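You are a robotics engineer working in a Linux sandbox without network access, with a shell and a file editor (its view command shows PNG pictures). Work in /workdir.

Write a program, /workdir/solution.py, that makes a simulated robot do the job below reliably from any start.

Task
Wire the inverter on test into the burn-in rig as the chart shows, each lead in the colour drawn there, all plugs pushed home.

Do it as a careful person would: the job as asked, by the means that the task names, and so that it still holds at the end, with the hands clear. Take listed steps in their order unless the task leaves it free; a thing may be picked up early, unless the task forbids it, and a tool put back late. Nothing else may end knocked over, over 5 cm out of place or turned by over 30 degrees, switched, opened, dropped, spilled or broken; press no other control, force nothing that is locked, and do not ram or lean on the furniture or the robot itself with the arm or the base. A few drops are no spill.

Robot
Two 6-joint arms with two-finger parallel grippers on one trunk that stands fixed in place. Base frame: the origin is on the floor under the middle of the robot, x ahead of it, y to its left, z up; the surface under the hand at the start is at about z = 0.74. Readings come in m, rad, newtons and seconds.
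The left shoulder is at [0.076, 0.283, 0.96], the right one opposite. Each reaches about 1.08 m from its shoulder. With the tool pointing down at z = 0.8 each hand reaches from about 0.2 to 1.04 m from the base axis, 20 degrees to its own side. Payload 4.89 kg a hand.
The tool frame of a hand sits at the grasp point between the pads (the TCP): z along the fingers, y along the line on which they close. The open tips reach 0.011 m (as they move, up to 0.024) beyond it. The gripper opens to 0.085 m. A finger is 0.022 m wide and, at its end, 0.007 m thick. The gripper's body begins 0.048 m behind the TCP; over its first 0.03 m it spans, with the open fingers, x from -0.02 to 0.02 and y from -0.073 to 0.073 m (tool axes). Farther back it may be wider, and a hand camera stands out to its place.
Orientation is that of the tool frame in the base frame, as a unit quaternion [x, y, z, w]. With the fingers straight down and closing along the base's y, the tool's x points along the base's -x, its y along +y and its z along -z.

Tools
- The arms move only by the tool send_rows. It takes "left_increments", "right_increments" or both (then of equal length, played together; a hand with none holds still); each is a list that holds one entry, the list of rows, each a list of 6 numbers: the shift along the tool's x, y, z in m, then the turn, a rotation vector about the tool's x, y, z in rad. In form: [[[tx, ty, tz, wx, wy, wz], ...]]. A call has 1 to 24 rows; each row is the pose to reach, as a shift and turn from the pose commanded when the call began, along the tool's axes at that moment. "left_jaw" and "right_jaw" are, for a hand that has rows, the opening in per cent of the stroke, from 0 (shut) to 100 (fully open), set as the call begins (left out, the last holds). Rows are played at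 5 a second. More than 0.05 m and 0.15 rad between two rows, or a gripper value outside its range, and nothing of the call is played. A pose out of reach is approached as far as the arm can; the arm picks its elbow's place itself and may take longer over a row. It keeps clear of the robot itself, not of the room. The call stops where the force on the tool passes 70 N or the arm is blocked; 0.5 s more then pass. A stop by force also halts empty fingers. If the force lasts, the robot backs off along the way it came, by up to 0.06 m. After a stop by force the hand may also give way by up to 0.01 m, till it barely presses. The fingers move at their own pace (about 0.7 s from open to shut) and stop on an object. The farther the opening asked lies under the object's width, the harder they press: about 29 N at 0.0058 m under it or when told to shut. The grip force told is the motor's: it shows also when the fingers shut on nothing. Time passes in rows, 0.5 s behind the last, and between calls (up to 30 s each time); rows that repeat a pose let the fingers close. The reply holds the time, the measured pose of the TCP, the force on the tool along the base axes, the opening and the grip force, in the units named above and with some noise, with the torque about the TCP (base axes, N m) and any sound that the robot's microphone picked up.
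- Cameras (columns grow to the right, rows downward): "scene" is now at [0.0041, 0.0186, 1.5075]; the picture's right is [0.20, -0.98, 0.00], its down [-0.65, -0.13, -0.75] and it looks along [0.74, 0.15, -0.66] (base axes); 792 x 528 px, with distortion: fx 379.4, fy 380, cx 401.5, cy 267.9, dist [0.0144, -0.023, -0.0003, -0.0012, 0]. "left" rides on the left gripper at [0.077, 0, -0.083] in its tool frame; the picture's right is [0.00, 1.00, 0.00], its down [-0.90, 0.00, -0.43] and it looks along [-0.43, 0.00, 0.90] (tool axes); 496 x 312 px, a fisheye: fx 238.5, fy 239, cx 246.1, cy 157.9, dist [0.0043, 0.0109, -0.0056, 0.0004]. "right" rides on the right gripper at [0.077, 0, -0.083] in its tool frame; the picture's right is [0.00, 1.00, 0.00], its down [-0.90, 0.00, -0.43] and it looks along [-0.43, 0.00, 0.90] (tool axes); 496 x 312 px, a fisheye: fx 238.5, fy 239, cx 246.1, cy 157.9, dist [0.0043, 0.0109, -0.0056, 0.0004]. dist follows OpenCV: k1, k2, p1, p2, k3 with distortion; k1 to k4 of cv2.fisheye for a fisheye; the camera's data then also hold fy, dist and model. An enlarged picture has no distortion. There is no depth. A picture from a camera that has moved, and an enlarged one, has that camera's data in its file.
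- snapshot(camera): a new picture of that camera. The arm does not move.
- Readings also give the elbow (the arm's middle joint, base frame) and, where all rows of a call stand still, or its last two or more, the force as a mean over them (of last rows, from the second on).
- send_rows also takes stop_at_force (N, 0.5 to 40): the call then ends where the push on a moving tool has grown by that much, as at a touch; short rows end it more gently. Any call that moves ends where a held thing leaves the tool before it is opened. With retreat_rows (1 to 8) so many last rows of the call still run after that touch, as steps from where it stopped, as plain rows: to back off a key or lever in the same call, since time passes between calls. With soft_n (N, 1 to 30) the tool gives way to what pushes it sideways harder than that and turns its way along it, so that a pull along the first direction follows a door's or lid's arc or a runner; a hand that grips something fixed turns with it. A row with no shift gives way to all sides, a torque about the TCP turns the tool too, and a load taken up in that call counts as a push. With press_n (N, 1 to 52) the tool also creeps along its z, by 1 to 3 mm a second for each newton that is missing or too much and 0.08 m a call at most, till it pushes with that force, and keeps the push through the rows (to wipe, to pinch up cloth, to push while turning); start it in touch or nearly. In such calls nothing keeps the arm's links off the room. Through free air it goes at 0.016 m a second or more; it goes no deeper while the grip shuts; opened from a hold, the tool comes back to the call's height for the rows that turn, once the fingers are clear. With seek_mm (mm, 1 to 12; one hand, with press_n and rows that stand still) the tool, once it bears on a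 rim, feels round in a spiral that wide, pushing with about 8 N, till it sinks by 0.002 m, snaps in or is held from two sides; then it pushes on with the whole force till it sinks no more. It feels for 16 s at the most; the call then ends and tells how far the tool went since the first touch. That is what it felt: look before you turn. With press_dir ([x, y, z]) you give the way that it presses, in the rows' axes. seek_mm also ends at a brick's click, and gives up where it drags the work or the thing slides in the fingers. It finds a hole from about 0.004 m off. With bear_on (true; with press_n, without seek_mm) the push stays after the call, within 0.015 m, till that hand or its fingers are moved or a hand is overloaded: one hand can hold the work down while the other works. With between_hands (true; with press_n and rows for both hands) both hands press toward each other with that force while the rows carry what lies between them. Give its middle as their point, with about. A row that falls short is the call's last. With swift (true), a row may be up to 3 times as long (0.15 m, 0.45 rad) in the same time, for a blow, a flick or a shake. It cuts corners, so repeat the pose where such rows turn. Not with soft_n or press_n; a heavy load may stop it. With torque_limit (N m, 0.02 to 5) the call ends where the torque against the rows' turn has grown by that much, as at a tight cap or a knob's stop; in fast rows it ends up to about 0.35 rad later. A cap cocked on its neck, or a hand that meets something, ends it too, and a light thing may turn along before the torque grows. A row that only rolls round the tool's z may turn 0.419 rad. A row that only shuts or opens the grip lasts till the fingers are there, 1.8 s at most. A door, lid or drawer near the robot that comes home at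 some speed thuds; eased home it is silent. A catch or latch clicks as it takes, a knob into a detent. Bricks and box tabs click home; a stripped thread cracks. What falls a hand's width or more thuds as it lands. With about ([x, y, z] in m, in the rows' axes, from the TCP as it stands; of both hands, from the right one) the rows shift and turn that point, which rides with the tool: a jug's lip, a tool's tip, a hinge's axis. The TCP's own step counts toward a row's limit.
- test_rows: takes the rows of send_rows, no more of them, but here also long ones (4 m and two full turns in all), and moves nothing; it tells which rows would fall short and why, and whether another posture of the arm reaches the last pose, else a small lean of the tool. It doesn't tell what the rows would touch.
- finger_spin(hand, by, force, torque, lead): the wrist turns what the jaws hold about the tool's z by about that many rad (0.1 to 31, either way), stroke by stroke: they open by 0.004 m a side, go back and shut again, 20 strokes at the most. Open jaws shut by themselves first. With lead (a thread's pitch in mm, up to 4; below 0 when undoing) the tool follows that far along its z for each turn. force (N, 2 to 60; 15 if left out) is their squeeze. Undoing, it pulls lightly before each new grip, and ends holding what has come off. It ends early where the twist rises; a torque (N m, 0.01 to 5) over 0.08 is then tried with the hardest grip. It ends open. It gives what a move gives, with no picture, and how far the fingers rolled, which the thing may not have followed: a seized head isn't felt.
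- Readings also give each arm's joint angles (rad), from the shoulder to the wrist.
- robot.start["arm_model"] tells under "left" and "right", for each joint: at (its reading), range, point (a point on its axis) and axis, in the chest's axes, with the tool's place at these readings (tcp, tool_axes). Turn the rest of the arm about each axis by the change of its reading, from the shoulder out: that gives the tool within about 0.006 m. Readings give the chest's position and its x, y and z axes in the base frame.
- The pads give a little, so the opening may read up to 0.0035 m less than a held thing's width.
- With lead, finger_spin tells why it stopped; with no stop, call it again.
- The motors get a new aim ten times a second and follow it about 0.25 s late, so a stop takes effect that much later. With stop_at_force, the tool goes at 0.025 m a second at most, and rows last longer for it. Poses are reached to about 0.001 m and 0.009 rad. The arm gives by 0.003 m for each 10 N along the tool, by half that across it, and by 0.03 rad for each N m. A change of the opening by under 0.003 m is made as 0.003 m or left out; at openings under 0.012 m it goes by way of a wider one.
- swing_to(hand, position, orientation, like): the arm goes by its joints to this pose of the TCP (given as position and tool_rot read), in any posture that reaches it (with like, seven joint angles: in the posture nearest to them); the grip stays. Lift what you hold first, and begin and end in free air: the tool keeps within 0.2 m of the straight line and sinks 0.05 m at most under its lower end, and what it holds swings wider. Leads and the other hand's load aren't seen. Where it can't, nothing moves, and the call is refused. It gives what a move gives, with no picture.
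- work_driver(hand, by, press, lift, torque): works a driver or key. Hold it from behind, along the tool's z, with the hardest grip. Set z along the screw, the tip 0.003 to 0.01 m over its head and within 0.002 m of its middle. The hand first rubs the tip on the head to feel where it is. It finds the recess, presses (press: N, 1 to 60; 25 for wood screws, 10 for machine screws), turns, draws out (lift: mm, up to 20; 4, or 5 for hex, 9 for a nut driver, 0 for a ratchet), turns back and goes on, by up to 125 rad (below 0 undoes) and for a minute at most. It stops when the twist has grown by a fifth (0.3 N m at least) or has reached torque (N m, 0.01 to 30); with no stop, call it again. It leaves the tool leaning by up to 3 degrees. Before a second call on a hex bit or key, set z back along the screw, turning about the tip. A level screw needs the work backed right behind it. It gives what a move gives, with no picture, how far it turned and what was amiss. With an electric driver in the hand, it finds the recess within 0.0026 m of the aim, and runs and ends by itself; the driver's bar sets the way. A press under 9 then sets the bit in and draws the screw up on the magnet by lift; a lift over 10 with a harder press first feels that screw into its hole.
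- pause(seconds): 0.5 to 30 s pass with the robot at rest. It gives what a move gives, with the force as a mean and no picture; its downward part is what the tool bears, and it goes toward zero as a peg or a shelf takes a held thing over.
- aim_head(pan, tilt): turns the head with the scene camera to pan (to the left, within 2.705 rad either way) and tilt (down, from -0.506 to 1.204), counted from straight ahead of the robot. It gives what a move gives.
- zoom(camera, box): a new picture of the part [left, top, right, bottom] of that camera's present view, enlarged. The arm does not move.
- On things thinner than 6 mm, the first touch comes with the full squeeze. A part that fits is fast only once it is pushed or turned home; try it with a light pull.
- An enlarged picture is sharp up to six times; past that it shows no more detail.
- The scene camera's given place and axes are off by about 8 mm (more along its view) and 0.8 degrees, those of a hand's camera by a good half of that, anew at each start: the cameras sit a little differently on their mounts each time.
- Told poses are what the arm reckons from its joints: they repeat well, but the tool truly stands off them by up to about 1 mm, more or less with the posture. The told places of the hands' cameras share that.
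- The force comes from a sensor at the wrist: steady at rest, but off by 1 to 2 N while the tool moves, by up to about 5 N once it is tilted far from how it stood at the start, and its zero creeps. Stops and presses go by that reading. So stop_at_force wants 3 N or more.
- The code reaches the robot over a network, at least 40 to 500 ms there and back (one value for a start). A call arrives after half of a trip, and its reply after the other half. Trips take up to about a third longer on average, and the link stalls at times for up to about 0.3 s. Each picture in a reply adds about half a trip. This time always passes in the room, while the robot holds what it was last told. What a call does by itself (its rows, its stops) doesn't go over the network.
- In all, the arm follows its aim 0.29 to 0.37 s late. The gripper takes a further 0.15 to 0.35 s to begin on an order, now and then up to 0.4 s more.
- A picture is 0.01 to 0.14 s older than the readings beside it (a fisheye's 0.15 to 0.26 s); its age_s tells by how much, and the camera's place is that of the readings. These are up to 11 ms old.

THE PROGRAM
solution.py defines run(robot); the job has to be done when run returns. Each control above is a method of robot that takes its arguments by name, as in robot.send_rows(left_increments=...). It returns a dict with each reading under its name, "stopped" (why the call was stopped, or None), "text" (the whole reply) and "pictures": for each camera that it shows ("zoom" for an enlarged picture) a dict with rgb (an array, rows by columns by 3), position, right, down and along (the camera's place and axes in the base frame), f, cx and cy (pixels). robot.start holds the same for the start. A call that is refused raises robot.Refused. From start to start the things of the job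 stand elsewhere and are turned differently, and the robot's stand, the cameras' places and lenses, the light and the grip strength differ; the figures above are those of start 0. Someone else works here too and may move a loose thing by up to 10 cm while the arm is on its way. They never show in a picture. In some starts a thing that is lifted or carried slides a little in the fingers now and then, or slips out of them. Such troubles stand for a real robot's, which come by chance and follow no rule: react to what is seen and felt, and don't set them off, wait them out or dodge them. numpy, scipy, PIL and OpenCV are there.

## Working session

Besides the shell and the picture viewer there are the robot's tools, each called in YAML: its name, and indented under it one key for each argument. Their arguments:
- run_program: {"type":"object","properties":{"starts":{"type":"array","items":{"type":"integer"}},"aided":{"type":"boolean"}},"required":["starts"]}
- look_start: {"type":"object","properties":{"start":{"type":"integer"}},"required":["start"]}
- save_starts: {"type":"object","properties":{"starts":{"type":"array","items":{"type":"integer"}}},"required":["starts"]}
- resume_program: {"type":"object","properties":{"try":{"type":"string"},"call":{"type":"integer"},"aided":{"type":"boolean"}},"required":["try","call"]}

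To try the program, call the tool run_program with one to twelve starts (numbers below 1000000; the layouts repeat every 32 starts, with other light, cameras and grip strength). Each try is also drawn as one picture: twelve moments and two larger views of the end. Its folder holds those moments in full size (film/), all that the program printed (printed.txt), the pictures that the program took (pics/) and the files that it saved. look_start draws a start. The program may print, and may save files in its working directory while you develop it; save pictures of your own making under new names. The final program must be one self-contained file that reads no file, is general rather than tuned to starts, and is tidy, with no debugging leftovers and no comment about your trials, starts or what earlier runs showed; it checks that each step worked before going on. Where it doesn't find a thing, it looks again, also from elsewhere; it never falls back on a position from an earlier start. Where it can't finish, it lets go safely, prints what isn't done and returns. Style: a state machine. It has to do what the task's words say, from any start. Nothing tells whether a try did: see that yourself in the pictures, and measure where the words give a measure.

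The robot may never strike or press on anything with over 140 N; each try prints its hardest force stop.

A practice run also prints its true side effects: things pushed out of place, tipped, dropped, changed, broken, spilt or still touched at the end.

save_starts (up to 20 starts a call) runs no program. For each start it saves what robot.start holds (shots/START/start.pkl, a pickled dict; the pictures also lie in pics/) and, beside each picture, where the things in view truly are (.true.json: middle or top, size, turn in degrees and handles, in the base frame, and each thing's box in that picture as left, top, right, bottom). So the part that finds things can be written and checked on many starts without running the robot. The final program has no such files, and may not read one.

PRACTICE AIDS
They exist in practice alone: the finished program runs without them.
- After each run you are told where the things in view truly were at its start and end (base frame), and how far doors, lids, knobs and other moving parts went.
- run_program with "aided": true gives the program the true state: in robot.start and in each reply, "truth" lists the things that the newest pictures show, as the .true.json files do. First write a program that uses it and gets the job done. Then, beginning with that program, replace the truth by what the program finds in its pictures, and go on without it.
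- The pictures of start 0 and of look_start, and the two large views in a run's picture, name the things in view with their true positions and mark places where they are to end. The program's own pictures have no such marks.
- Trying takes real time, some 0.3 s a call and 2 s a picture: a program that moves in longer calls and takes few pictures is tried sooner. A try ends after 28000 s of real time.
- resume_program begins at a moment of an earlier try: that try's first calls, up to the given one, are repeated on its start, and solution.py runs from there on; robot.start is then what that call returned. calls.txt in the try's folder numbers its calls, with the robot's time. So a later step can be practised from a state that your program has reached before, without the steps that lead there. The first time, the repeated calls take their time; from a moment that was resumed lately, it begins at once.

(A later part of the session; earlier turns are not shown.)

```bash
cd /workdir && ls runs | tail -20 && wc -l src/*.py && for s in 4 5 6 7; do echo == $s; cat runs/016_start$s/log.txt | cut -c1-220 | head -150; done
```

```text
008_start0
009_start0
010_start1
010_start2
010_start3
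010_start4
011_start1
012_start1
013_start1
014_start1
015_start0
015_start1
015_start2
015_start3
015_start4
015_start5
016_start4
016_start5
016_start6
016_start7
  158 src/a_head.py
  458 src/b_vision.py
  168 src/c_robot.py
  218 src/d_plan.py
  381 src/e_job.py
   47 src/z_dev.py
 1430 total
== 4
[locate_rig call 0 zoom 0 t 0 real 0]
[calibrate call 5 zoom 1 t 7.7 real 9]
[4, 4, 4, 4] 12
Rig(middle=([ 0.7815, -0.049 ,  0.7815]), yaw=-0.0017) [-0.0035  0.0066  0.0199 -0.0002  0.0019 -0.004 ] 0.1837
[4, 5, 5, 3] 12
Rig(middle=([ 0.7834, -0.0484,  0.781 ]), yaw=0.0004) [ 0.002  -0.0012 -0.0012  0.0053  0.0016 -0.0022] 0.1554
[survey call 39 zoom 11 t 65.8 real 88]
filled {}
[choose call 42 zoom 14 t 65.8 real 98]
links [  41. -100. -100. -100. -100.   41.] [  41. -100. -100. -100. -100.   41.]
== 8 right [ 0.6629 -0.2252  0.7452] -4 [(4.0, 0), (3.7, 2), (2.7, 3), (2.7, 5), (2.7, 1), (2.7, 4), (5.6, 6), (5.1, 9), (4.1, 7), (3.7, 10), (2.6, 8), (2.7, 11)]
[inspect call 42 zoom 14 t 65.8 real 99]
inspect [ 0.6641 -0.2247  0.745 ] Grip(point=([ 0.6551, -0.2241,  0.745 ]), yaw=-0.0721, tilt=0.25, opening=0.022) 0.0
[grasp call 45 zoom 15 t 78.0 real 114]
hover [-0.0001  0.0002  0.0002] 0.002 0.96 raised [-0.0001  0.0002  0.0002] 0.011 0.97
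touch [0.0001 0.0003 0.0008] True
[carry call 50 zoom 16 t 88.5 real 128]
[aim call 51 zoom 16 t 91.9 real 141]
held [ 0.2 -0.3  0. ] [-0. -0.] 0.91 | slid [ 0.1 -0.3  0. ] [-0.    -0.001] 0.91
[enter call 53 zoom 17 t 93.3 real 146]
enter 0.0092 [-3.7 -1.   2.2] False
[push call 57 zoom 17 t 102.1 real 170]
   drive [ 1.9 -0.1  0.4] [-7.6 -1.7  1.3] 0.0115 False
   drive [ 3.8 -0.1  0.1] [-9.4  0.   1.2] 0.0115 False
   drive [ 6.8 -0.1 -0.1] [-9.6 -1.2  1.3] 0.0115 True
   drive [ 6.8 -0.2  0.1] [-15.9  -1.5   1.6] 0.0115 True
[let_go call 63 zoom 17 t 111.8 real 192]
[survey call 65 zoom 17 t 115.6 real 196]
filled {8: 0.4}
[choose call 69 zoom 20 t 119.6 real 212]
links [  41. -100. -100. -100. -100.   41.] [  41. -100. -100. -100. -100.   41.]
== 11 right [ 0.6744 -0.2904  0.7452] -12 [(4.2, 0), (3.9, 2), (2.9, 3), (2.9, 5), (2.9, 1), (2.9, 4), (5.2, 6), (5.2, 9), (3.9, 7), (3.5, 10), (-1.1, 11)]
[inspect call 69 zoom 20 t 119.6 real 213]
inspect [ 0.6758 -0.29    0.745 ] Grip(point=([ 0.667 , -0.2881,  0.745 ]), yaw=-0.2101, tilt=0.25, opening=0.022) 0.0
[grasp call 72 zoom 21 t 131.5 real 225]
hover [-0.0001 -0.      0.    ] 0.004 0.99 raised [-0. -0. -0.] 0.014 0.98
touch [0.0001 0.0003 0.001 ] True
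[carry call 77 zoom 22 t 142.4 real 240]
[aim call 78 zoom 22 t 146.1 real 257]
held [ 0.5 -0.   0.1] [-0.004 -0.012] 0.94 | slid [ 0.4 -0.   0.1] [-0.004 -0.014] 0.94
[enter call 80 zoom 23 t 147.4 real 262]
enter 0.0094 [-4.5  0.1 -0.5] False
[push call 84 zoom 23 t 156.2 real 285]
   drive [1.4 0.5 0.3] [-8.9 -0.4 -0.9] 0.0122 False
   drive [2.2 0.2 0.3] [-12.4  -0.6  -0.2] 0.0122 False
   drive [6.6 0.4 0.1] [-10.5  -0.5  -0.4] 0.0122 True
   drive [6.6 0.4 0.1] [-16.3  -0.5   1. ] 0.0122 True
[let_go call 90 zoom 23 t 165.7 real 304]
[survey call 92 zoom 23 t 169.5 real 310]
filled {8: 0.4, 11: 0.4}
[choose call 96 zoom 26 t 173.0 real 323]
links [  41. -100. -100. -100. -100.   41.] [  41. -100. -100. -100. -100.   41.]
== 4 left [0.6602 0.0855 0.7452] 9 [(3.4, 0), (3.1, 2), (2.1, 3), (2.1, 5), (2.0, 1), (2.0, 4), (3.5, 6), (3.2, 9), (2.9, 7), (2.5, 10)]
[inspect call 96 zoom 26 t 173.0 real 324]
inspect [0.6598 0.0859 0.7455] Grip(point=([0.6509, 0.0846, 0.7455]), yaw=0.1486, tilt=0.25, opening=0.022) 0.0
[grasp call 99 zoom 27 t 185.1 real 337]
hover [ 0.     -0.0001  0.    ] 0.003 0.91 raised [ 0.     -0.0001 -0.0001] 0.023 0.89
touch [ 0.0001 -0.0001 -0.0003] True
[carry call 104 zoom 28 t 196.6 real 351]
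[aim call 105 zoom 28 t 200.2 real 366]
held [ 0.2 -0.1 -0. ] [ 0.007 -0.005] 0.97 | slid [ 0.  -0.1  0.1] [ 0.007 -0.008] 0.91
[enter call 107 zoom 29 t 201.5 real 369]
enter 0.0095 [-3.  -0.1  0.6] False
[push call 110 zoom 29 t 208.9 real 390]
   drive [ 1.  -0.  -0.2] [-5.3  1.  -0.6] 0.0122 False
   drive [ 2.5 -0.4 -0. ] [-10.1   0.8  -1.4] 0.0122 False
   drive [ 5.8  0.  -0.2] [-8.8  1.3 -1.7] 0.0122 True
   drive [ 7.2  0.1 -0. ] [-10.2   1.4  -3.6] 0.0122 True
[let_go call 115 zoom 29 t 216.8 real 408]
[survey call 117 zoom 29 t 221.0 real 413]
filled {4: 0.2, 8: 0.3, 11: 0.4}
[choose call 121 zoom 32 t 225.6 real 427]
links [  41. -100. -100. -100. -100.   39.] [  41. -100. -100. -100. -100.   39.]
== 1 left [0.6528 0.1468 0.7453] 37 [(2.5, 0), (2.2, 2), (2.1, 3), (1.6, 5), (-1.8, 1), (2.6, 6), (2.3, 9), (2.1, 7), (1.7, 10)]
[inspect call 121 zoom 32 t 225.6 real 428]
inspect [0.6522 0.1471 0.7455] Grip(point=([0.645 , 0.1417, 0.7455]), yaw=0.6502, tilt=0.25, opening=0.022) 0.0
[grasp call 124 zoom 33 t 237.2 real 439]
hover [-0.0001  0.0001  0.0002] 0.001 0.77 raised [-0.0002  0.      0.0005] -0.027 0.76
touch [ 0.0003  0.0002 -0.0001] True
[carry call 129 zoom 34 t 248.8 real 451]
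[aim call 130 zoom 34 t 252.9 real 468]
held [ 0.2 -0.   0.2] [-0.004  0.004] 0.97 | slid [ 0.  -0.   0.4] [-0.004  0.003] 0.97
[enter call 132 zoom 35 t 254.2 real 472]
enter 0.0093 [-3.2  0.4  0.8] False
[push call 136 zoom 35 t 262.9 real 498]
   drive [ 1.1 -0.1  0.1] [-5.7  0.3  0.2] 0.0122 False
   drive [3.  0.  0.4] [-10.7  -1.7   0.6] 0.0122 False
   drive [ 6.2 -0.3  0.1] [-10.3  -0.1  -0.4] 0.0122 True
   drive [ 7.2 -0.2 -0. ] [-12.1  -1.4   0.2] 0.0122 True
[let_go call 142 zoom 35 t 272.1 real 515]
[survey call 144 zoom 35 t 275.9 real 521]
filled {1: 0.2, 4: 0.3, 8: 0.4, 11: 0.4}
[choose call 148 zoom 38 t 279.7 real 534]
links [  41. -100. -100. -100. -100.   40.] [  41. -100. -100. -100. -100.   40.]
== 2 left [0.7206 0.2641 0.7453] -11 [(1.5, 0), (1.2, 2), (1.7, 3), (1.9, 5), (2.6, 6), (2.3, 9), (2.1, 7), (1.7, 10)]
[inspect call 148 zoom 38 t 279.7 real 535]
inspect [0.7202 0.2643 0.7455] Grip(point=([0.7114, 0.266 , 0.7455]), yaw=-0.1842, tilt=0.25, opening=0.022) 0.0
[grasp call 151 zoom 39 t 290.6 real 545]
hover [-0.0002 -0.0004  0.0006] 0.003 0.64 raised [-0.0003 -0.0004  0.0006] 0.006 0.65
touch [-0.0003  0.     -0.0001] True
[carry call 156 zoom 40 t 301.8 real 559]
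[aim call 157 zoom 40 t 305.7 real 569]
held [ 0.1 -0.2 -0.2] [-0.006 -0.009] 0.91 | slid [ 0.  -0.2 -0.2] [-0.006 -0.012] 0.94
[enter call 159 zoom 41 t 307.2 real 571]
enter 0.0088 [-3.5  1.   0.8] False
[push call 161 zoom 41 t 313.0 real 586]
   drive [1.7 0.  0.6] [-5.6  0.6 -0.6] 0.0122 False
   drive [ 3.2 -0.1  0.4] [-11.8   1.3   0.9] 0.0122 False
   drive [ 6.7 -0.   0.2] [-11.2   1.2   1.2] 0.0122 True
   drive [7.7 0.  0.3] [-14.8   0.6   2. ] 0.0122 True
[let_go call 166 zoom 41 t 321.1 real 604]
[survey call 168 zoom 41 t 325.4 real 609]
filled {1: 0.2, 2: 0.3, 4: 0.2, 8: 0.4, 11: 0.5}
[choose call 172 zoom 44 t 329.6 real 621]
links [  44. -100. -100. -100. -100.   40.] [  44. -100. -100. -100. -100.   40.]
== 0 left [0.7335 0.3208 0.7452] 34 [(-2.9, 0), (1.7, 3), (2.0, 5), (2.6, 6), (2.3, 9), (2.1, 7), (1.7, 10)]
[inspect call 172 zoom 44 t 329.6 real 623]
inspect [0.733  0.321  0.7455] Grip(point=([0.7256, 0.316 , 0.7455]), yaw=0.5903, tilt=0.25, opening=0.022) 0.0
[grasp call 175 zoom 45 t 340.7 real 630]
hover [-0.0002  0.0001  0.0001] 0.0 0.79 raised [-0.0003 -0.      0.0005] -0.032 0.76
touch [-0.0001 -0.0004 -0.0002] True
[carry call 180 zoom 46 t 352.6 real 644]
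[aim call 181 zoom 46 t 356.5 real 656]
held [0.3 0.3 0.2] [ 0.006 -0.002] 0.94 | slid [0.2 0.3 0.3] [ 0.007 -0.004] 0.94
[enter call 183 zoom 47 t 357.8 real 660]
enter 0.0091 [-2.6  0.6 -1.9] False
[push call 187 zoom 47 t 366.6 real 678]
   drive [ 2.  -0.1  0.1] [-6.5  0.5 -1.3] 0.0122 False
   drive [ 3.5  0.2 -0.2] [-8.5  0.9 -2.5] 0.0122 False
   drive [ 7.1  0.1 -0.2] [-8.   0.5 -2.9] 0.0122 True
   drive [7.4 0.1 0.1] [-10.2   0.2  -3.5] 0.0122 True
[let_go call 193 zoom 47 t 375.9 real 694]
[survey call 195 zoom 47 t 379.8 real 698]
filled {0: 0.2, 1: 0.2, 2: 0.2, 4: 0.3, 8: 0.4, 11: 0.5}
[choose call 199 zoom 50 t 383.4 real 708]
== 10 right [ 0.7275 -0.1792  0.7452] -26 [(1.7, 3), (1.9, 5), (2.6, 6), (2.3, 9), (2.1, 7), (1.7, 10)]
[inspect call 199 zoom 50 t 383.4 real 708]
inspect [ 0.7288 -0.1788  0.745 ] Grip(point=([ 0.7213, -0.1736,  0.745 ]), yaw=-0.4483, tilt=0.25, opening=0.022) 0.08
[grasp call 202 zoom 51 t 393.2 real 718]
hover [-0.0001  0.      0.0004] 0.004 0.97 raised [-0.0001  0.      0.0005] 0.011 0.97
touch [-0.      0.0005  0.001 ] True
[carry call 207 zoom 52 t 404.6 real 748]
[aim call 208 zoom 52 t 408.9 real 767]
held [-0.1 -0.  -0.4] [ 0.001 -0.013] 0.94 | slid [-0.1 -0.  -0.4] [ 0.001 -0.016] 0.94
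[enter call 210 zoom 53 t 410.3 real 771]
enter 0.0091 [-4.8 -0.   0.7] False
[push call 212 zoom 53 t 416.2 real 790]
   drive [1.1 0.1 0.2] [-9.6 -0.5  2.1] 0.0115 False
   drive [2.  0.  0.3] [-15.3  -0.5   0.9] 0.0115 False
   drive [ 5.3  0.1 -0.1] [-14.1  -0.5   1.3] 0.0115 True
== 5
[locate_rig call 0 zoom 0 t 0 real 0]
[calibrate call 5 zoom 1 t 7.4 real 8]
[4, 4, 4, 3] 12
Rig(middle=([0.8838, 0.0515, 0.7819]), yaw=0.0006) [-0.0027  0.0015  0.0113  0.0072  0.0137 -0.0002] 0.2078
[4, 5, 5, 4] 12
Rig(middle=([0.8832, 0.0506, 0.7815]), yaw=-0.0019) [ 0.0009 -0.0047  0.0007  0.0043  0.0037  0.0047] 0.1404
[survey call 39 zoom 11 t 66.9 real 88]
filled {}
[choose call 42 zoom 14 t 66.9 real 99]
links [  41. -100. -100. -100. -100.   41.] [  41. -100. -100. -100. -100.   41.]
== 11 right [ 0.8271 -0.2689  0.7457] 14 [(2.5, 0), (2.6, 2), (1.1, 3), (1.1, 5), (2.3, 1), (2.4, 4), (3.0, 6), (2.8, 9), (2.5, 7), (2.2, 10), (1.2, 8), (1.1, 11)]
[inspect call 42 zoom 14 t 66.9 real 100]
inspect [ 0.8267 -0.2688  0.7455] Grip(point=([ 0.818 , -0.271 ,  0.7455]), yaw=0.2516, tilt=0.25, opening=0.022) 0.0
[grasp call 45 zoom 15 t 80.6 real 116]
hover [-0.0002  0.0001  0.0005] 0.001 0.88 raised [-0.0002  0.0001  0.0008] 0.012 0.85
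touch [0.0001 0.0005 0.0003] True
[carry call 50 zoom 16 t 91.9 real 131]
    51 STOPPED stopped in row 6 (right hand): the held thing left the tool; the commanded pose is now the measured one
carried [-0.2  0.1  0.4] 0.0
load EARTH: the plug slipped out of the fingers
[let_go call 51 zoom 16 t 93.9 real 136]
[survey call 53 zoom 16 t 98.1 real 140]
filled {}
[choose call 57 zoom 19 t 101.8 real 156]
links [  41. -100. -100. -100. -100.   41.] [  41. -100. -100. -100. -100.   42.]
== 3 left [0.8281 0.1508 0.7457] -28 [(2.5, 0), (2.6, 2), (1.1, 3), (1.1, 5), (2.3, 1), (2.4, 4), (2.9, 6), (2.8, 9), (2.5, 7), (2.2, 10), (1.2, 8), (1.1, 11)]
[inspect call 57 zoom 19 t 101.8 real 157]
inspect [0.8282 0.1516 0.7459] Grip(point=([0.8202, 0.1559, 0.7459]), yaw=-0.4924, tilt=0.25, opening=0.022) 0.0
[grasp call 60 zoom 20 t 115.9 real 173]
hover [-0.0003 -0.0002  0.0002] -0.002 0.79 raised [-0.0004 -0.0001  0.0004] -0.011 0.8
touch [-0.0003 -0.0001  0.0003] True
[carry call 65 zoom 21 t 128.1 real 187]
[aim call 66 zoom 21 t 131.7 real 196]
held [ 0.7 -0.1  0.4] [-0.004 -0.007] 0.94 | slid [ 0.5 -0.1  0.5] [-0.004 -0.009] 0.94
[enter call 68 zoom 22 t 133.1 real 200]
enter 0.0085 [-3.8  0.9  0.6] False
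[push call 71 zoom 22 t 140.4 real 217]
   drive [ 1.5 -0.3  0.5] [-7.2  1.   0.1] 0.0122 False
   drive [ 2.8 -0.2  0.5] [-14.3   1.6   1.6] 0.0122 False
   drive [ 3.6 -0.1 -0.1] [-17.9   0.6   2.3] 0.0122 False
   drive [ 8.9 -0.5  0.3] [-12.7  -1.4   0.1] 0.0122 True
   drive [ 9.  -0.4  0.3] [-17.1  -0.2   1.8] 0.0122 True
[let_go call 77 zoom 22 t 150.5 real 238]
[survey call 79 zoom 22 t 154.9 real 243]
filled {3: 0.6}
[choose call 83 zoom 25 t 159.2 real 257]
links [-100. -100.   44.   41. -100. -100.] [-100. -100.   44.   41. -100. -100.]
== 5 left [0.7978 0.0936 0.7457] -27 [(-2.9, 5), (2.5, 0), (2.6, 2), (1.9, 1), (1.9, 4), (3.0, 6), (2.8, 9), (2.5, 7), (2.2, 10), (1.2, 8), (1.1, 11)]
[inspect call 83 zoom 25 t 159.2 real 258]
inspect [0.7979 0.0945 0.7459] Grip(point=([0.7899, 0.0986, 0.7459]), yaw=-0.4760, tilt=0.25, opening=0.022) 0.0
[grasp call 86 zoom 26 t 172.2 real 271]
hover [-0.0003 -0.0002  0.0002] 0.001 0.77 raised [-0.0003 -0.0002  0.0003] -0.0 0.78
touch [-0.0006  0.0002  0.0003] True
[carry call 91 zoom 27 t 183.6 real 280]
[aim call 92 zoom 27 t 187.2 real 291]
held [ 0.2  0.1 -0. ] [ 0.003 -0.01 ] 0.94 | slid [ 0.1  0.1 -0.1] [ 0.003 -0.012] 0.94
[enter call 94 zoom 28 t 188.6 real 295]
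enter 0.0087 [-3.8  1.   0. ] False
[push call 96 zoom 28 t 194.5 real 310]
   drive [ 1.8 -0.1  0.2] [-9.1  1.8  0.7] 0.0122 False
   drive [2.8 0.2 0.1] [-12.9   2.9  -0.9] 0.0122 False
   drive [6.  0.2 0.2] [-12.8   1.8  -0.1] 0.0122 True
   drive [ 7.   0.1 -0.1] [-14.9   0.5   0.3] 0.0122 True
[let_go call 102 zoom 28 t 204.3 real 330]
[survey call 104 zoom 28 t 208.3 real 335]
   seated 5 -0.0225 0.0004
filled {3: 0.5, 5: 0.4}
[choose call 108 zoom 31 t 213.0 real 351]
== 1 left [0.7879 0.3025 0.7457] -25 [(2.5, 0), (2.6, 2), (1.2, 1), (1.2, 4), (3.0, 6), (2.8, 9), (2.5, 7), (2.2, 10), (1.2, 8), (1.1, 11)]
[inspect call 108 zoom 31 t 213.0 real 351]
inspect [0.788  0.3029 0.7459] Grip(point=([0.7799, 0.3067, 0.7459]), yaw=-0.4405, tilt=0.25, opening=0.022) 0.0
[grasp call 111 zoom 32 t 224.7 real 361]
hover [-0.0004 -0.0004  0.    ] -0.002 0.59 raised [-0.0005 -0.0003  0.0005] -0.047 0.68
touch [0.0001 0.0001 0.0003] True
[carry call 116 zoom 33 t 236.1 real 373]
[aim call 117 zoom 33 t 239.8 real 387]
held [0.7 0.3 0.5] [ 0.001 -0.003] 0.91 | slid [0.5 0.3 0.6] [ 0.001 -0.003] 0.91
[enter call 119 zoom 34 t 241.2 real 392]
enter 0.0092 [-2.7  0.4 -1.2] False
[push call 123 zoom 34 t 250.0 real 417]
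   drive [ 1.7  0.  -0. ] [-6.6  0.7 -0.5] 0.0122 False
   drive [ 3.7  0.  -0.1] [-7.1  0.9 -2.3] 0.0122 False
   drive [ 6.   0.2 -0. ] [-8.2  0.4 -3. ] 0.0122 True
   drive [6.6 0.2 0.2] [-13.5   1.8  -2.3] 0.0122 True
[let_go call 129 zoom 34 t 259.6 real 439]
[survey call 131 zoom 34 t 263.6 real 443]
   seated 5 -0.0225 0.0004
filled {1: -0.1, 3: 0.4, 5: 0.4}
   loose black [(([0.762, 0.241]), -15, 0.93), (([0.762, 0.354]), 169, 0.21)]
[choose call 135 zoom 37 t 267.5 real 456]
== 4 left [0.7618 0.2414 0.7457] -15 [(3.0, 0), (3.2, 2), (-2.8, 4), (3.0, 6), (2.8, 9), (2.5, 7), (2.2, 10), (1.2, 8), (1.1, 11)]
[inspect call 135 zoom 37 t 267.5 real 456]
inspect [0.7615 0.2418 0.7459] Grip(point=([0.7528, 0.2442, 0.7459]), yaw=-0.2668, tilt=0.25, opening=0.022) 0.0
[grasp call 138 zoom 38 t 278.9 real 466]
hover [-0.0002 -0.0001  0.0003] 0.003 0.88 raised [-0.0001 -0.0001  0.0001] 0.017 0.91
touch [0.0001 0.0001 0.0003] True
[carry call 143 zoom 39 t 290.4 real 479]
[aim call 144 zoom 39 t 294.4 real 494]
held [ 0.1 -0.1 -0.2] [-0.003 -0.009] 0.91 | slid [ 0.  -0.1 -0.2] [-0.003 -0.012] 0.91
[enter call 146 zoom 40 t 295.8 real 498]
enter 0.0088 [-3.8 -0.4  1.1] False
[push call 150 zoom 40 t 304.8 real 518]
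   drive [ 1.8 -0.1 -0. ] [-8.   1.2  1.3] 0.0122 False
   drive [ 4.  -0.2 -0.1] [-10.4  -0.4   0.8] 0.0122 False
   drive [6.9 0.3 0.1] [-11.7   1.6   0.1] 0.0122 True
   drive [6.9 0.2 0.1] [-14.5  -0.1   0.5] 0.0122 True
< truncated lines 287-370 >
....3] [-10.3   1.8  -0.3] 0.0121 True
   drive [ 7.3  0.1 -0. ] [-12.6   2.1  -0.7] 0.0121 True
[let_go call 78 zoom 22 t 137.3 real 254]
[survey call 80 zoom 22 t 141.3 real 259]
filled {5: 0.6}
[choose call 84 zoom 25 t 146.0 real 273]
links [-100. -100.   44.   40. -100. -100.] [-100. -100.   44.   40. -100. -100.]
== 3 left [0.7184 0.0893 0.7456] 15 [(-2.0, 3), (2.7, 0), (2.9, 2), (3.1, 1), (3.1, 4), (2.2, 6), (2.2, 9), (2.3, 7), (2.5, 10), (3.6, 8), (3.6, 11)]
[inspect call 84 zoom 25 t 146.0 real 274]
inspect [0.7196 0.089  0.7447] Grip(point=([0.7109, 0.0866, 0.7447]), yaw=0.2608, tilt=0.25, opening=0.022) 0.0
[grasp call 87 zoom 26 t 158.5 real 284]
hover [-0.0002  0.0003  0.    ] 0.001 0.77 raised [-0.0001  0.0003 -0.    ] 0.004 0.75
touch [-0.0008 -0.0004  0.0005] True
[carry call 92 zoom 27 t 168.4 real 297]
[aim call 93 zoom 27 t 171.7 real 308]
held [ 0.2 -0.3 -0.1] [ 0.004 -0.011] 0.94 | slid [ 0.2 -0.3 -0.1] [ 0.004 -0.012] 0.94
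[enter call 95 zoom 28 t 172.9 real 311]
enter 0.0088 [-4.1  0.9  0.4] False
[push call 97 zoom 28 t 177.8 real 324]
   drive [ 1.2 -0.2  0.2] [-9.2  0.2  1. ] 0.0117 False
   drive [ 2.7 -0.2  0.1] [-14.7   1.7   1.2] 0.0117 False
   drive [ 6.1 -0.2 -0.2] [-11.9   1.1  -0.1] 0.0117 True
   drive [ 7.  -0.3  0.1] [-12.9  -1.6  -1.2] 0.0117 True
[let_go call 103 zoom 28 t 186.3 real 344]
[survey call 105 zoom 28 t 189.9 real 348]
filled {3: 1.3, 5: 0.4}
[choose call 109 zoom 31 t 194.0 real 361]
== 1 left [0.75   0.2541 0.7456] -10 [(2.7, 0), (2.9, 2), (2.1, 1), (2.2, 4), (2.2, 6), (2.2, 9), (2.4, 7), (2.5, 10), (3.6, 8), (3.6, 11)]
[inspect call 109 zoom 31 t 194.0 real 361]
inspect [0.7513 0.2539 0.7447] Grip(point=([0.7422, 0.2541, 0.7447]), yaw=-0.1855, tilt=0.25, opening=0.022) 0.04
[grasp call 112 zoom 32 t 204.4 real 370]
hover [-0.0001 -0.0001  0.    ] 0.002 0.93 raised [-0.     -0.0001 -0.0001] 0.011 0.97
touch [0.     0.0001 0.0031] True
[carry call 117 zoom 33 t 214.1 real 385]
[aim call 118 zoom 33 t 217.2 real 396]
held [-0.  -0.4 -0. ] [-0.001 -0.007] 0.91 | slid [-0.1 -0.4 -0.1] [-0.001 -0.008] 0.91
[enter call 120 zoom 34 t 218.4 real 400]
enter 0.0089 [-2.3 -0.5  1.2] False
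[push call 123 zoom 34 t 225.1 real 417]
   drive [ 2.  -0.   0.4] [-6.9  1.3 -0.1] 0.0117 False
   drive [ 5.   0.2 -0.3] [-7.6 -1.3  1.5] 0.0117 False
   drive [ 7.1 -0.1  0.4] [-7.5 -0.6 -0.9] 0.0117 True
   drive [ 7.1 -0.1  0.1] [-15.8   1.2   1.1] 0.0117 True
[let_go call 128 zoom 34 t 232.5 real 435]
[survey call 130 zoom 34 t 236.5 real 440]
filled {1: 0.2, 3: 1.5, 5: 0.5}
[choose call 134 zoom 37 t 240.2 real 452]
== 4 left [0.7433 0.1918 0.7456] -7 [(2.7, 0), (3.3, 2), (-1.9, 4), (2.3, 6), (2.2, 9), (2.4, 7), (2.5, 10), (3.6, 8), (3.6, 11)]
[inspect call 134 zoom 37 t 240.2 real 452]
inspect [0.7444 0.1912 0.7447] Grip(point=([0.7355, 0.1923, 0.7447]), yaw=-0.1266, tilt=0.25, opening=0.022) 0.0
[grasp call 137 zoom 38 t 250.2 real 461]
hover [-0.      0.0002 -0.0002] 0.002 0.91 raised [ 0.0001  0.0002 -0.0004] 0.023 0.91
touch [ 0.0003 -0.0001  0.0004] True
[carry call 142 zoom 39 t 259.9 real 474]
[aim call 143 zoom 39 t 263.8 real 492]
held [ 0.2 -0.1  0.1] [-0.001 -0.005] 0.88 | slid [ 0.1 -0.1  0.2] [-0.001 -0.005] 0.88
[enter call 145 zoom 40 t 265.0 real 496]
enter 0.0091 [-3.2  0.2 -0.6] False
[push call 147 zoom 40 t 270.1 real 514]
   drive [1.5 0.2 0.6] [-8.   0.2 -1.3] 0.0117 False
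   drive [2.5 0.2 0.3] [-12.8   0.4   0.3] 0.0117 False
   drive [ 6.7  0.4 -0.1] [-10.3   0.3  -0.3] 0.0117 True
   drive [ 7.2 -0.1 -0. ] [-14.4   1.    1.1] 0.0117 True
[let_go call 153 zoom 40 t 278.8 real 534]
[survey call 155 zoom 40 t 282.6 real 539]
filled {1: 0.4, 3: 1.1, 4: 0.5, 5: 0.6}
[choose call 159 zoom 43 t 287.1 real 552]
== 0 left [0.7626 0.3592 0.7456] 18 [(1.3, 0), (1.4, 2), (1.5, 6), (1.5, 9), (1.6, 7), (1.8, 10), (2.9, 8), (2.8, 11)]
[inspect call 159 zoom 43 t 287.1 real 552]
inspect [0.7637 0.3589 0.7447] Grip(point=([0.7551, 0.3561, 0.7447]), yaw=0.3154, tilt=0.25, opening=0.022) 0.0
[grasp call 162 zoom 44 t 295.6 real 560]
hover [-0.0002  0.      0.0004] 0.003 0.92 raised [-0.0002  0.      0.0004] 0.007 0.93
touch [ 0.0001 -0.      0.0005] True
[carry call 167 zoom 45 t 305.5 real 570]
[aim call 168 zoom 45 t 308.8 real 580]
held [ 0.4 -0.1  0. ] [-0.003 -0.005] 0.94 | slid [ 0.4 -0.1 -0.1] [-0.003 -0.008] 0.94
[enter call 170 zoom 46 t 310.0 real 584]
enter 0.0088 [-5.1  0.1  0.6] False
[push call 172 zoom 46 t 315.2 real 597]
   drive [ 1.  -0.1  0.3] [-9.   0.5  1.3] 0.0121 False
   drive [ 2.5 -0.1  0.1] [-14.5   0.4   1.3] 0.0121 False
   drive [5.3 0.1 0.2] [-15.1   1.3   0.1] 0.0121 False
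   drive [7.1 0.1 0.1] [-19.3   1.4   0.9] 0.0121 True
   drive [ 7.3 -0.   0.4] [-24.1   1.    1.6] 0.0121 True
[let_go call 179 zoom 46 t 325.4 real 618]
[survey call 181 zoom 46 t 329.8 real 623]
filled {0: 0.2, 1: 0.3, 3: 1.2, 4: 0.4, 5: 0.6}
[choose call 185 zoom 49 t 333.3 real 633]
== 2 left [0.7623 0.2579 0.7456] 28 [(-1.7, 2), (1.5, 6), (1.5, 9), (1.6, 7), (1.7, 10), (2.8, 8), (2.8, 11)]
[inspect call 185 zoom 49 t 333.3 real 633]
inspect [0.7629 0.2575 0.7447] Grip(point=([0.7534, 0.2509, 0.7447]), yaw=0.4815, tilt=0.25, opening=0.018) 2.8
[draw_clear call 188 zoom 50 t 342.2 real 643]
ammeter IN: no room to grip the plug, drawing it clear
shift plan 2.62 Grip(point=([0.6704, 0.2312, 0.7447]), yaw=-0.0346, tilt=0.0, opening=0.018) Grip(point=([0.6104, 0.2612, 0.7447]), yaw=-0.0346, tilt=0.0, opening=0.018)
touch [-0.0005 -0.0004  0.0007] True
cable 0.0024
drawn [ 0.     -0.0003  0.002 ] [ 0.9 -0.2  0.4] 0.0024 False
[let_go call 195 zoom 51 t 358.9 real 678]
[survey call 197 zoom 51 t 362.4 real 687]
filled {0: 0.4, 1: 0.2, 3: 1.1, 4: 0.5, 5: 0.6}
[choose call 201 zoom 54 t 365.9 real 701]
== 2 left [0.6442 0.2133 0.7456] -73 [(-2.1, 2), (1.5, 6), (1.5, 9), (1.6, 7), (1.7, 10), (2.9, 8), (2.8, 11)]
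[inspect call 201 zoom 54 t 365.9 real 701]
inspect [0.6453 0.2132 0.7447] Grip(point=([0.6427, 0.2218, 0.7447]), yaw=-1.2763, tilt=0.25, opening=0.022) 0.0
[grasp call 204 zoom 55 t 374.7 real 711]
hover [0.     0.0001 0.0006] 0.006 0.92 raised [0.     0.     0.0005] 0.023 0.93
touch [0.0005 0.0001 0.0006] True
[carry call 209 zoom 56 t 386.2 real 724]
[aim call 210 zoom 56 t 391.1 real 739]
held [ 0.1 -0.6 -0.1] [-0.006 -0.008] 0.94 | slid [ 0.1 -0.6 -0.2] [-0.006 -0.01 ] 0.94
[enter call 212 zoom 57 t 392.2 real 742]
enter 0.0083 [-4.2  0.7  1. ] False
== 7
[locate_rig call 0 zoom 0 t 0 real 0]
[calibrate call 5 zoom 1 t 6.6 real 8]
[4, 5, 2, 3] 12
Rig(middle=([0.782 , 0.0015, 0.7827]), yaw=5.4533e-06) [-0.0042  0.003  -0.0058 -0.0015  0.008   0.0103] 0.1457
[4, 5, 5, 4] 12
Rig(middle=([0.7838, 0.0007, 0.7811]), yaw=-0.0007) [-0.0001  0.0015 -0.003  -0.0015 -0.0065  0.0038] 0.1381
[survey call 39 zoom 11 t 54.1 real 78]
filled {}
[choose call 42 zoom 14 t 54.1 real 89]
links [  41. -100. -100. -100. -100.   41.] [  41. -100. -100. -100. -100.   41.]
== 5 left [0.7077 0.0163 0.7459] -2 [(2.5, 0), (2.5, 2), (1.1, 3), (1.1, 5), (2.1, 1), (2.2, 4), (1.2, 6), (1.1, 9), (2.2, 7), (1.9, 10), (2.6, 8), (2.5, 11)]
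[inspect call 42 zoom 14 t 54.1 real 90]
inspect [0.7072 0.0171 0.7467] Grip(point=([0.6982, 0.0175, 0.7467]), yaw=-0.0369, tilt=0.25, opening=0.022) 0.0
[grasp call 45 zoom 15 t 67.7 real 103]
hover [-0.0001 -0.0004 -0.0001] -0.0 0.76 raised [-0.     -0.0003 -0.0003] 0.013 0.72
touch [-0.0001 -0.0001 -0.0007] True
[carry call 50 zoom 16 t 77.7 real 117]
[aim call 51 zoom 16 t 80.4 real 127]
held [ 0.6 -0.   0.4] [ 0.    -0.003] 0.94 | slid [ 0.5 -0.   0.4] [ 0.    -0.004] 0.94
[enter call 53 zoom 17 t 81.6 real 131]
enter 0.0088 [-2.5  0.8  0.8] False
[push call 57 zoom 17 t 88.8 real 150]
   drive [ 2.2  0.1 -0.1] [-6.2  1.5  1.5] 0.0122 False
   drive [ 3.9 -0.2  0.3] [-10.5   2.7   0.4] 0.0122 False
   drive [ 7.3  0.2 -0. ] [-8.6  2.2 -0.5] 0.0122 True
   drive [ 7.8  0.  -0.1] [-13.3   2.6   0.7] 0.0122 True
[let_go call 62 zoom 17 t 95.3 real 166]
[survey call 64 zoom 17 t 99.4 real 172]
filled {5: -0.1}
[choose call 68 zoom 20 t 103.7 real 187]
links [-100. -100.   44.   41. -100. -100.] [-100. -100.   44.   41. -100. -100.]
== 3 left [0.7106 0.0817 0.7459] -4 [(-2.9, 3), (2.5, 0), (2.5, 2), (2.1, 1), (2.2, 4), (1.2, 6), (1.1, 9), (2.2, 7), (1.9, 10), (2.6, 8), (2.5, 11)]
[inspect call 68 zoom 20 t 103.7 real 189]
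inspect [0.7099 0.0822 0.7466] Grip(point=([0.7009, 0.0828, 0.7467]), yaw=-0.0745, tilt=0.25, opening=0.022) 0.0
[grasp call 71 zoom 21 t 115.7 real 200]
hover [-0.0002 -0.0001  0.0006] 0.002 0.96 raised [-0.0002 -0.0001  0.0006] 0.007 0.96
touch [-0.      0.0004 -0.0006] True
[carry call 76 zoom 22 t 125.1 real 213]
[aim call 77 zoom 22 t 128.2 real 224]
held [0.2 0.  0. ] [ 0.    -0.007] 0.91 | slid [0.2 0.  0. ] [ 0.    -0.008] 0.91
[enter call 79 zoom 23 t 129.3 real 227]
enter 0.0082 [-5.1  0.8  1.3] False
[push call 83 zoom 23 t 136.5 real 245]
   drive [2.  0.4 0.2] [-8.8  1.8 -0.5] 0.0118 False
   drive [3.1 0.1 0.5] [-15.    1.1   0.4] 0.0118 False
   drive [3.8 0.1 0. ] [-19.7   0.2   1.4] 0.0118 False
   drive [ 8.1 -0.   0.1] [-16.   -0.3   0.2] 0.0118 True
   drive [8.2 0.  0.3] [-22.2   0.4   1.3] 0.0118 True
[let_go call 90 zoom 23 t 145.7 real 265]
[survey call 92 zoom 23 t 149.4 real 271]
filled {3: 0.0, 5: 0.1}
[choose call 96 zoom 26 t 153.3 real 283]
== 1 left [0.73   0.2577 0.7459] -25 [(2.5, 0), (2.5, 2), (1.1, 1), (1.2, 4), (1.2, 6), (1.1, 9), (2.2, 7), (1.9, 10), (2.6, 8), (2.5, 11)]
[inspect call 96 zoom 26 t 153.3 real 283]
inspect [0.7293 0.2579 0.7466] Grip(point=([0.7212, 0.2618, 0.7466]), yaw=-0.4437, tilt=0.25, opening=0.022) 0.0
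[grasp call 99 zoom 27 t 163.3 real 295]
hover [-0.0004 -0.0004  0.0004] 0.002 0.59 raised [-0.0004 -0.0004  0.0005] 0.003 0.62
touch [-0.0003 -0.0001 -0.0007] True
[carry call 104 zoom 28 t 173.2 real 308]
[aim call 105 zoom 28 t 176.5 real 322]
held [0.4 0.2 0.1] [-0.008 -0.004] 0.88 | slid [0.2 0.2 0.2] [-0.008 -0.006] 0.88
[enter call 107 zoom 29 t 177.7 real 326]
enter 0.0087 [-4.3  1.  -0.6] False
[push call 109 zoom 29 t 182.6 real 340]
   drive [1.5 0.1 0.2] [-8.9 -0.1 -0.3] 0.0122 False
   drive [ 2.8 -0.1  0.2] [-14.5   0.8   0.8] 0.0122 False
   drive [ 3.9 -0.  -0.3] [-19.5   1.    0.7] 0.0122 False
   drive [ 8.4 -0.   0.2] [-15.9   0.7  -0.5] 0.0122 True
   drive [ 8.4 -0.   0.3] [-20.5   0.8   0.2] 0.0122 True
[let_go call 116 zoom 29 t 191.8 real 362]
[survey call 118 zoom 29 t 195.5 real 367]
filled {1: -0.1, 3: 0.1, 5: 0.2}
   loose red [(([0.702, 0.367]), -3, 1.0), (([0.69 , 0.311]), -9, 0.64)]
[choose call 122 zoom 32 t 198.8 real 378]
== 4 left [0.7029 0.198  0.7459] -20 [(2.1, 0), (2.2, 2), (-2.9, 4), (1.1, 6), (1.1, 9), (2.2, 7), (1.9, 10), (2.5, 8), (2.5, 11)]
[inspect call 122 zoom 32 t 198.8 real 378]
inspect [0.7019 0.198  0.7466] Grip(point=([0.6935, 0.201 , 0.7466]), yaw=-0.3493, tilt=0.25, opening=0.022) 0.0
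[grasp call 125 zoom 33 t 208.2 real 389]
hover [-0.      0.0001  0.0002] 0.004 0.93 raised [-0.      0.0001  0.0002] 0.012 0.93
touch [ 0.0003 -0.0002 -0.0009] True
[carry call 130 zoom 34 t 217.8 real 403]
[aim call 131 zoom 34 t 221.5 real 415]
held [-0.   0.1 -0.3] [-0.003 -0.013] 0.94 | slid [-0.   0.1 -0.3] [-0.003 -0.015] 0.94
[enter call 133 zoom 35 t 222.7 real 420]
enter 0.0085 [-3.3 -0.8  0. ] False
[push call 137 zoom 35 t 230.1 real 442]
   drive [ 1.8 -0.   0.1] [-7.8  0.4  0.7] 0.0122 False
   drive [ 3.  -0.5 -0. ] [-13.1   0.6   1.6] 0.0122 False
   drive [ 6.7 -0.1 -0.1] [-11.3   1.7   0.5] 0.0122 True
   drive [ 7.4 -0.1 -0.1] [-13.3   1.5   1.3] 0.0122 True
[let_go call 142 zoom 35 t 236.6 real 455]
[survey call 144 zoom 35 t 240.3 real 460]
filled {1: 0.1, 3: -0.1, 4: -0.0, 5: 0.0}
[choose call 148 zoom 38 t 244.5 real 473]
== 9 right [ 0.6666 -0.2309  0.7459] -7 [(1.1, 0), (1.2, 2), (1.1, 6), (1.1, 9), (2.2, 7), (1.8, 10), (2.5, 8), (2.5, 11)]
[inspect call 148 zoom 38 t 244.5 real 473]
inspect [ 0.667  -0.2309  0.7451] Grip(point=([ 0.658 , -0.2298,  0.7451]), yaw=-0.1306, tilt=0.25, opening=0.022) 0.0
[grasp call 151 zoom 39 t 253.2 real 482]
hover [-0.0001  0.      0.0006] 0.003 0.97 raised [-0.0002  0.      0.0007] 0.008 0.97
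touch [-0.0004  0.0008  0.0009] True
[carry call 156 zoom 40 t 262.1 real 493]
[aim call 157 zoom 40 t 265.1 real 502]
held [ 0.1 -0.5 -0.2] [-0.004 -0.01 ] 0.85 | slid [ 0.2 -0.5 -0.4] [-0.005 -0.013] 0.82
[enter call 159 zoom 41 t 266.2 real 505]
enter 0.0089 [-4.5 -0.3  1.3] False
[push call 161 zoom 41 t 271.1 real 514]
   drive [1.1 0.3 0.3] [-8.1  0.1  0.3] 0.0122 False
   drive [2.4 0.3 0. ] [-13.1  -1.7   0.7] 0.0122 False
   drive [6.  0.1 0.1] [-11.4   0.1  -0.3] 0.0122 True
   drive [6.7 0.4 0.2] [-15.5  -1.   -0.9] 0.0122 True
[let_go call 166 zoom 41 t 277.8 real 528]
[survey call 168 zoom 41 t 281.3 real 533]
filled {1: 0.1, 3: -0.0, 4: -0.1, 5: 0.2, 9: 0.5}
[choose call 172 zoom 44 t 284.9 real 544]
== 6 right [ 0.6821 -0.1607  0.7459] 1 [(0.8, 0), (0.9, 2), (-2.9, 6), (1.2, 7), (0.9, 10), (1.6, 8), (1.5, 11)]
[inspect call 172 zoom 44 t 284.9 real 544]
inspect [ 0.6829 -0.1606  0.7451] Grip(point=([ 0.6739, -0.1608,  0.7451]), yaw=0.0235, tilt=0.25, opening=0.022) 0.0
[grasp call 175 zoom 45 t 293.1 real 553]
hover [-0.0001  0.      0.0003] 0.004 0.97 raised [-0.      0.      0.0003] 0.011 0.97
touch [-0.0002  0.0002  0.001 ] True
[carry call 180 zoom 46 t 302.1 real 563]
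[aim call 181 zoom 46 t 305.6 real 572]
held [ 0.3 -0.4  0. ] [ 0.006 -0.007] 0.91 | slid [ 0.2 -0.4  0.1] [ 0.006 -0.009] 0.91
[enter call 183 zoom 47 t 306.8 real 575]
enter 0.0085 [-4.1 -0.3  1.5] False
[push call 186 zoom 47 t 312.8 real 592]
   drive [ 1.6  0.2 -0. ] [-6.4  0.3  1.2] 0.0118 False
   drive [2.5 0.2 0.3] [-12.5  -0.1   1. ] 0.0118 False
   drive [ 5.7 -0.  -0.1] [-12.7  -1.    0. ] 0.0118 False
   drive [ 7.6 -0.2  0.1] [-15.9   0.9   0.8] 0.0118 True
   drive [ 7.7 -0.1  0.3] [-21.4  -2.1   0. ] 0.0118 True
[let_go call 193 zoom 47 t 322.0 real 612]
[survey call 195 zoom 47 t 325.7 real 617]
filled {1: 0.1, 3: -0.1, 4: -0.0, 5: 0.2, 6: 0.4, 9: 0.3}
[choose call 199 zoom 50 t 329.9 real 628]
== 11 right [ 0.7181 -0.3713  0.7459] -7 [(0.1, 0), (0.2, 2), (0.9, 7), (0.6, 10), (0.2, 8), (0.1, 11)]
[inspect call 199 zoom 50 t 329.9 real 628]
inspect [ 0.719  -0.3716  0.7451] Grip(point=([ 0.7101, -0.3704,  0.7451]), yaw=-0.1285, tilt=0.25, opening=0.022) 0.0
[grasp call 202 zoom 51 t 337.6 real 636]
hover [0.     0.0005 0.0001] 0.002 0.61 raised [0.0001 0.0005 0.0001] 0.009 0.62
touch [0.0005 0.0003 0.0012] True
[carry call 207 zoom 52 t 346.6 real 646]
[aim call 208 zoom 52 t 349.5 real 655]
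held [ 0.5 -0.4  0.4] [ 0.008 -0.005] 0.97 | slid [ 0.4 -0.4  0.5] [ 0.008 -0.005] 0.97
[enter call 210 zoom 53 t 350.7 real 659]
enter 0.0096 [-4.5 -0.7  0.5] False
[push call 214 zoom 53 t 358.1 real 676]
   drive [ 0.9 -0.2 -0.1] [-8.9  1.7  0.3] 0.0122 False
   drive [ 2. -0. -0.] [-14.5   0.2   0.6] 0.0122 False
   drive [4.7 0.  0.2] [-13.9  -0.9  -1.2] 0.0122 False
```

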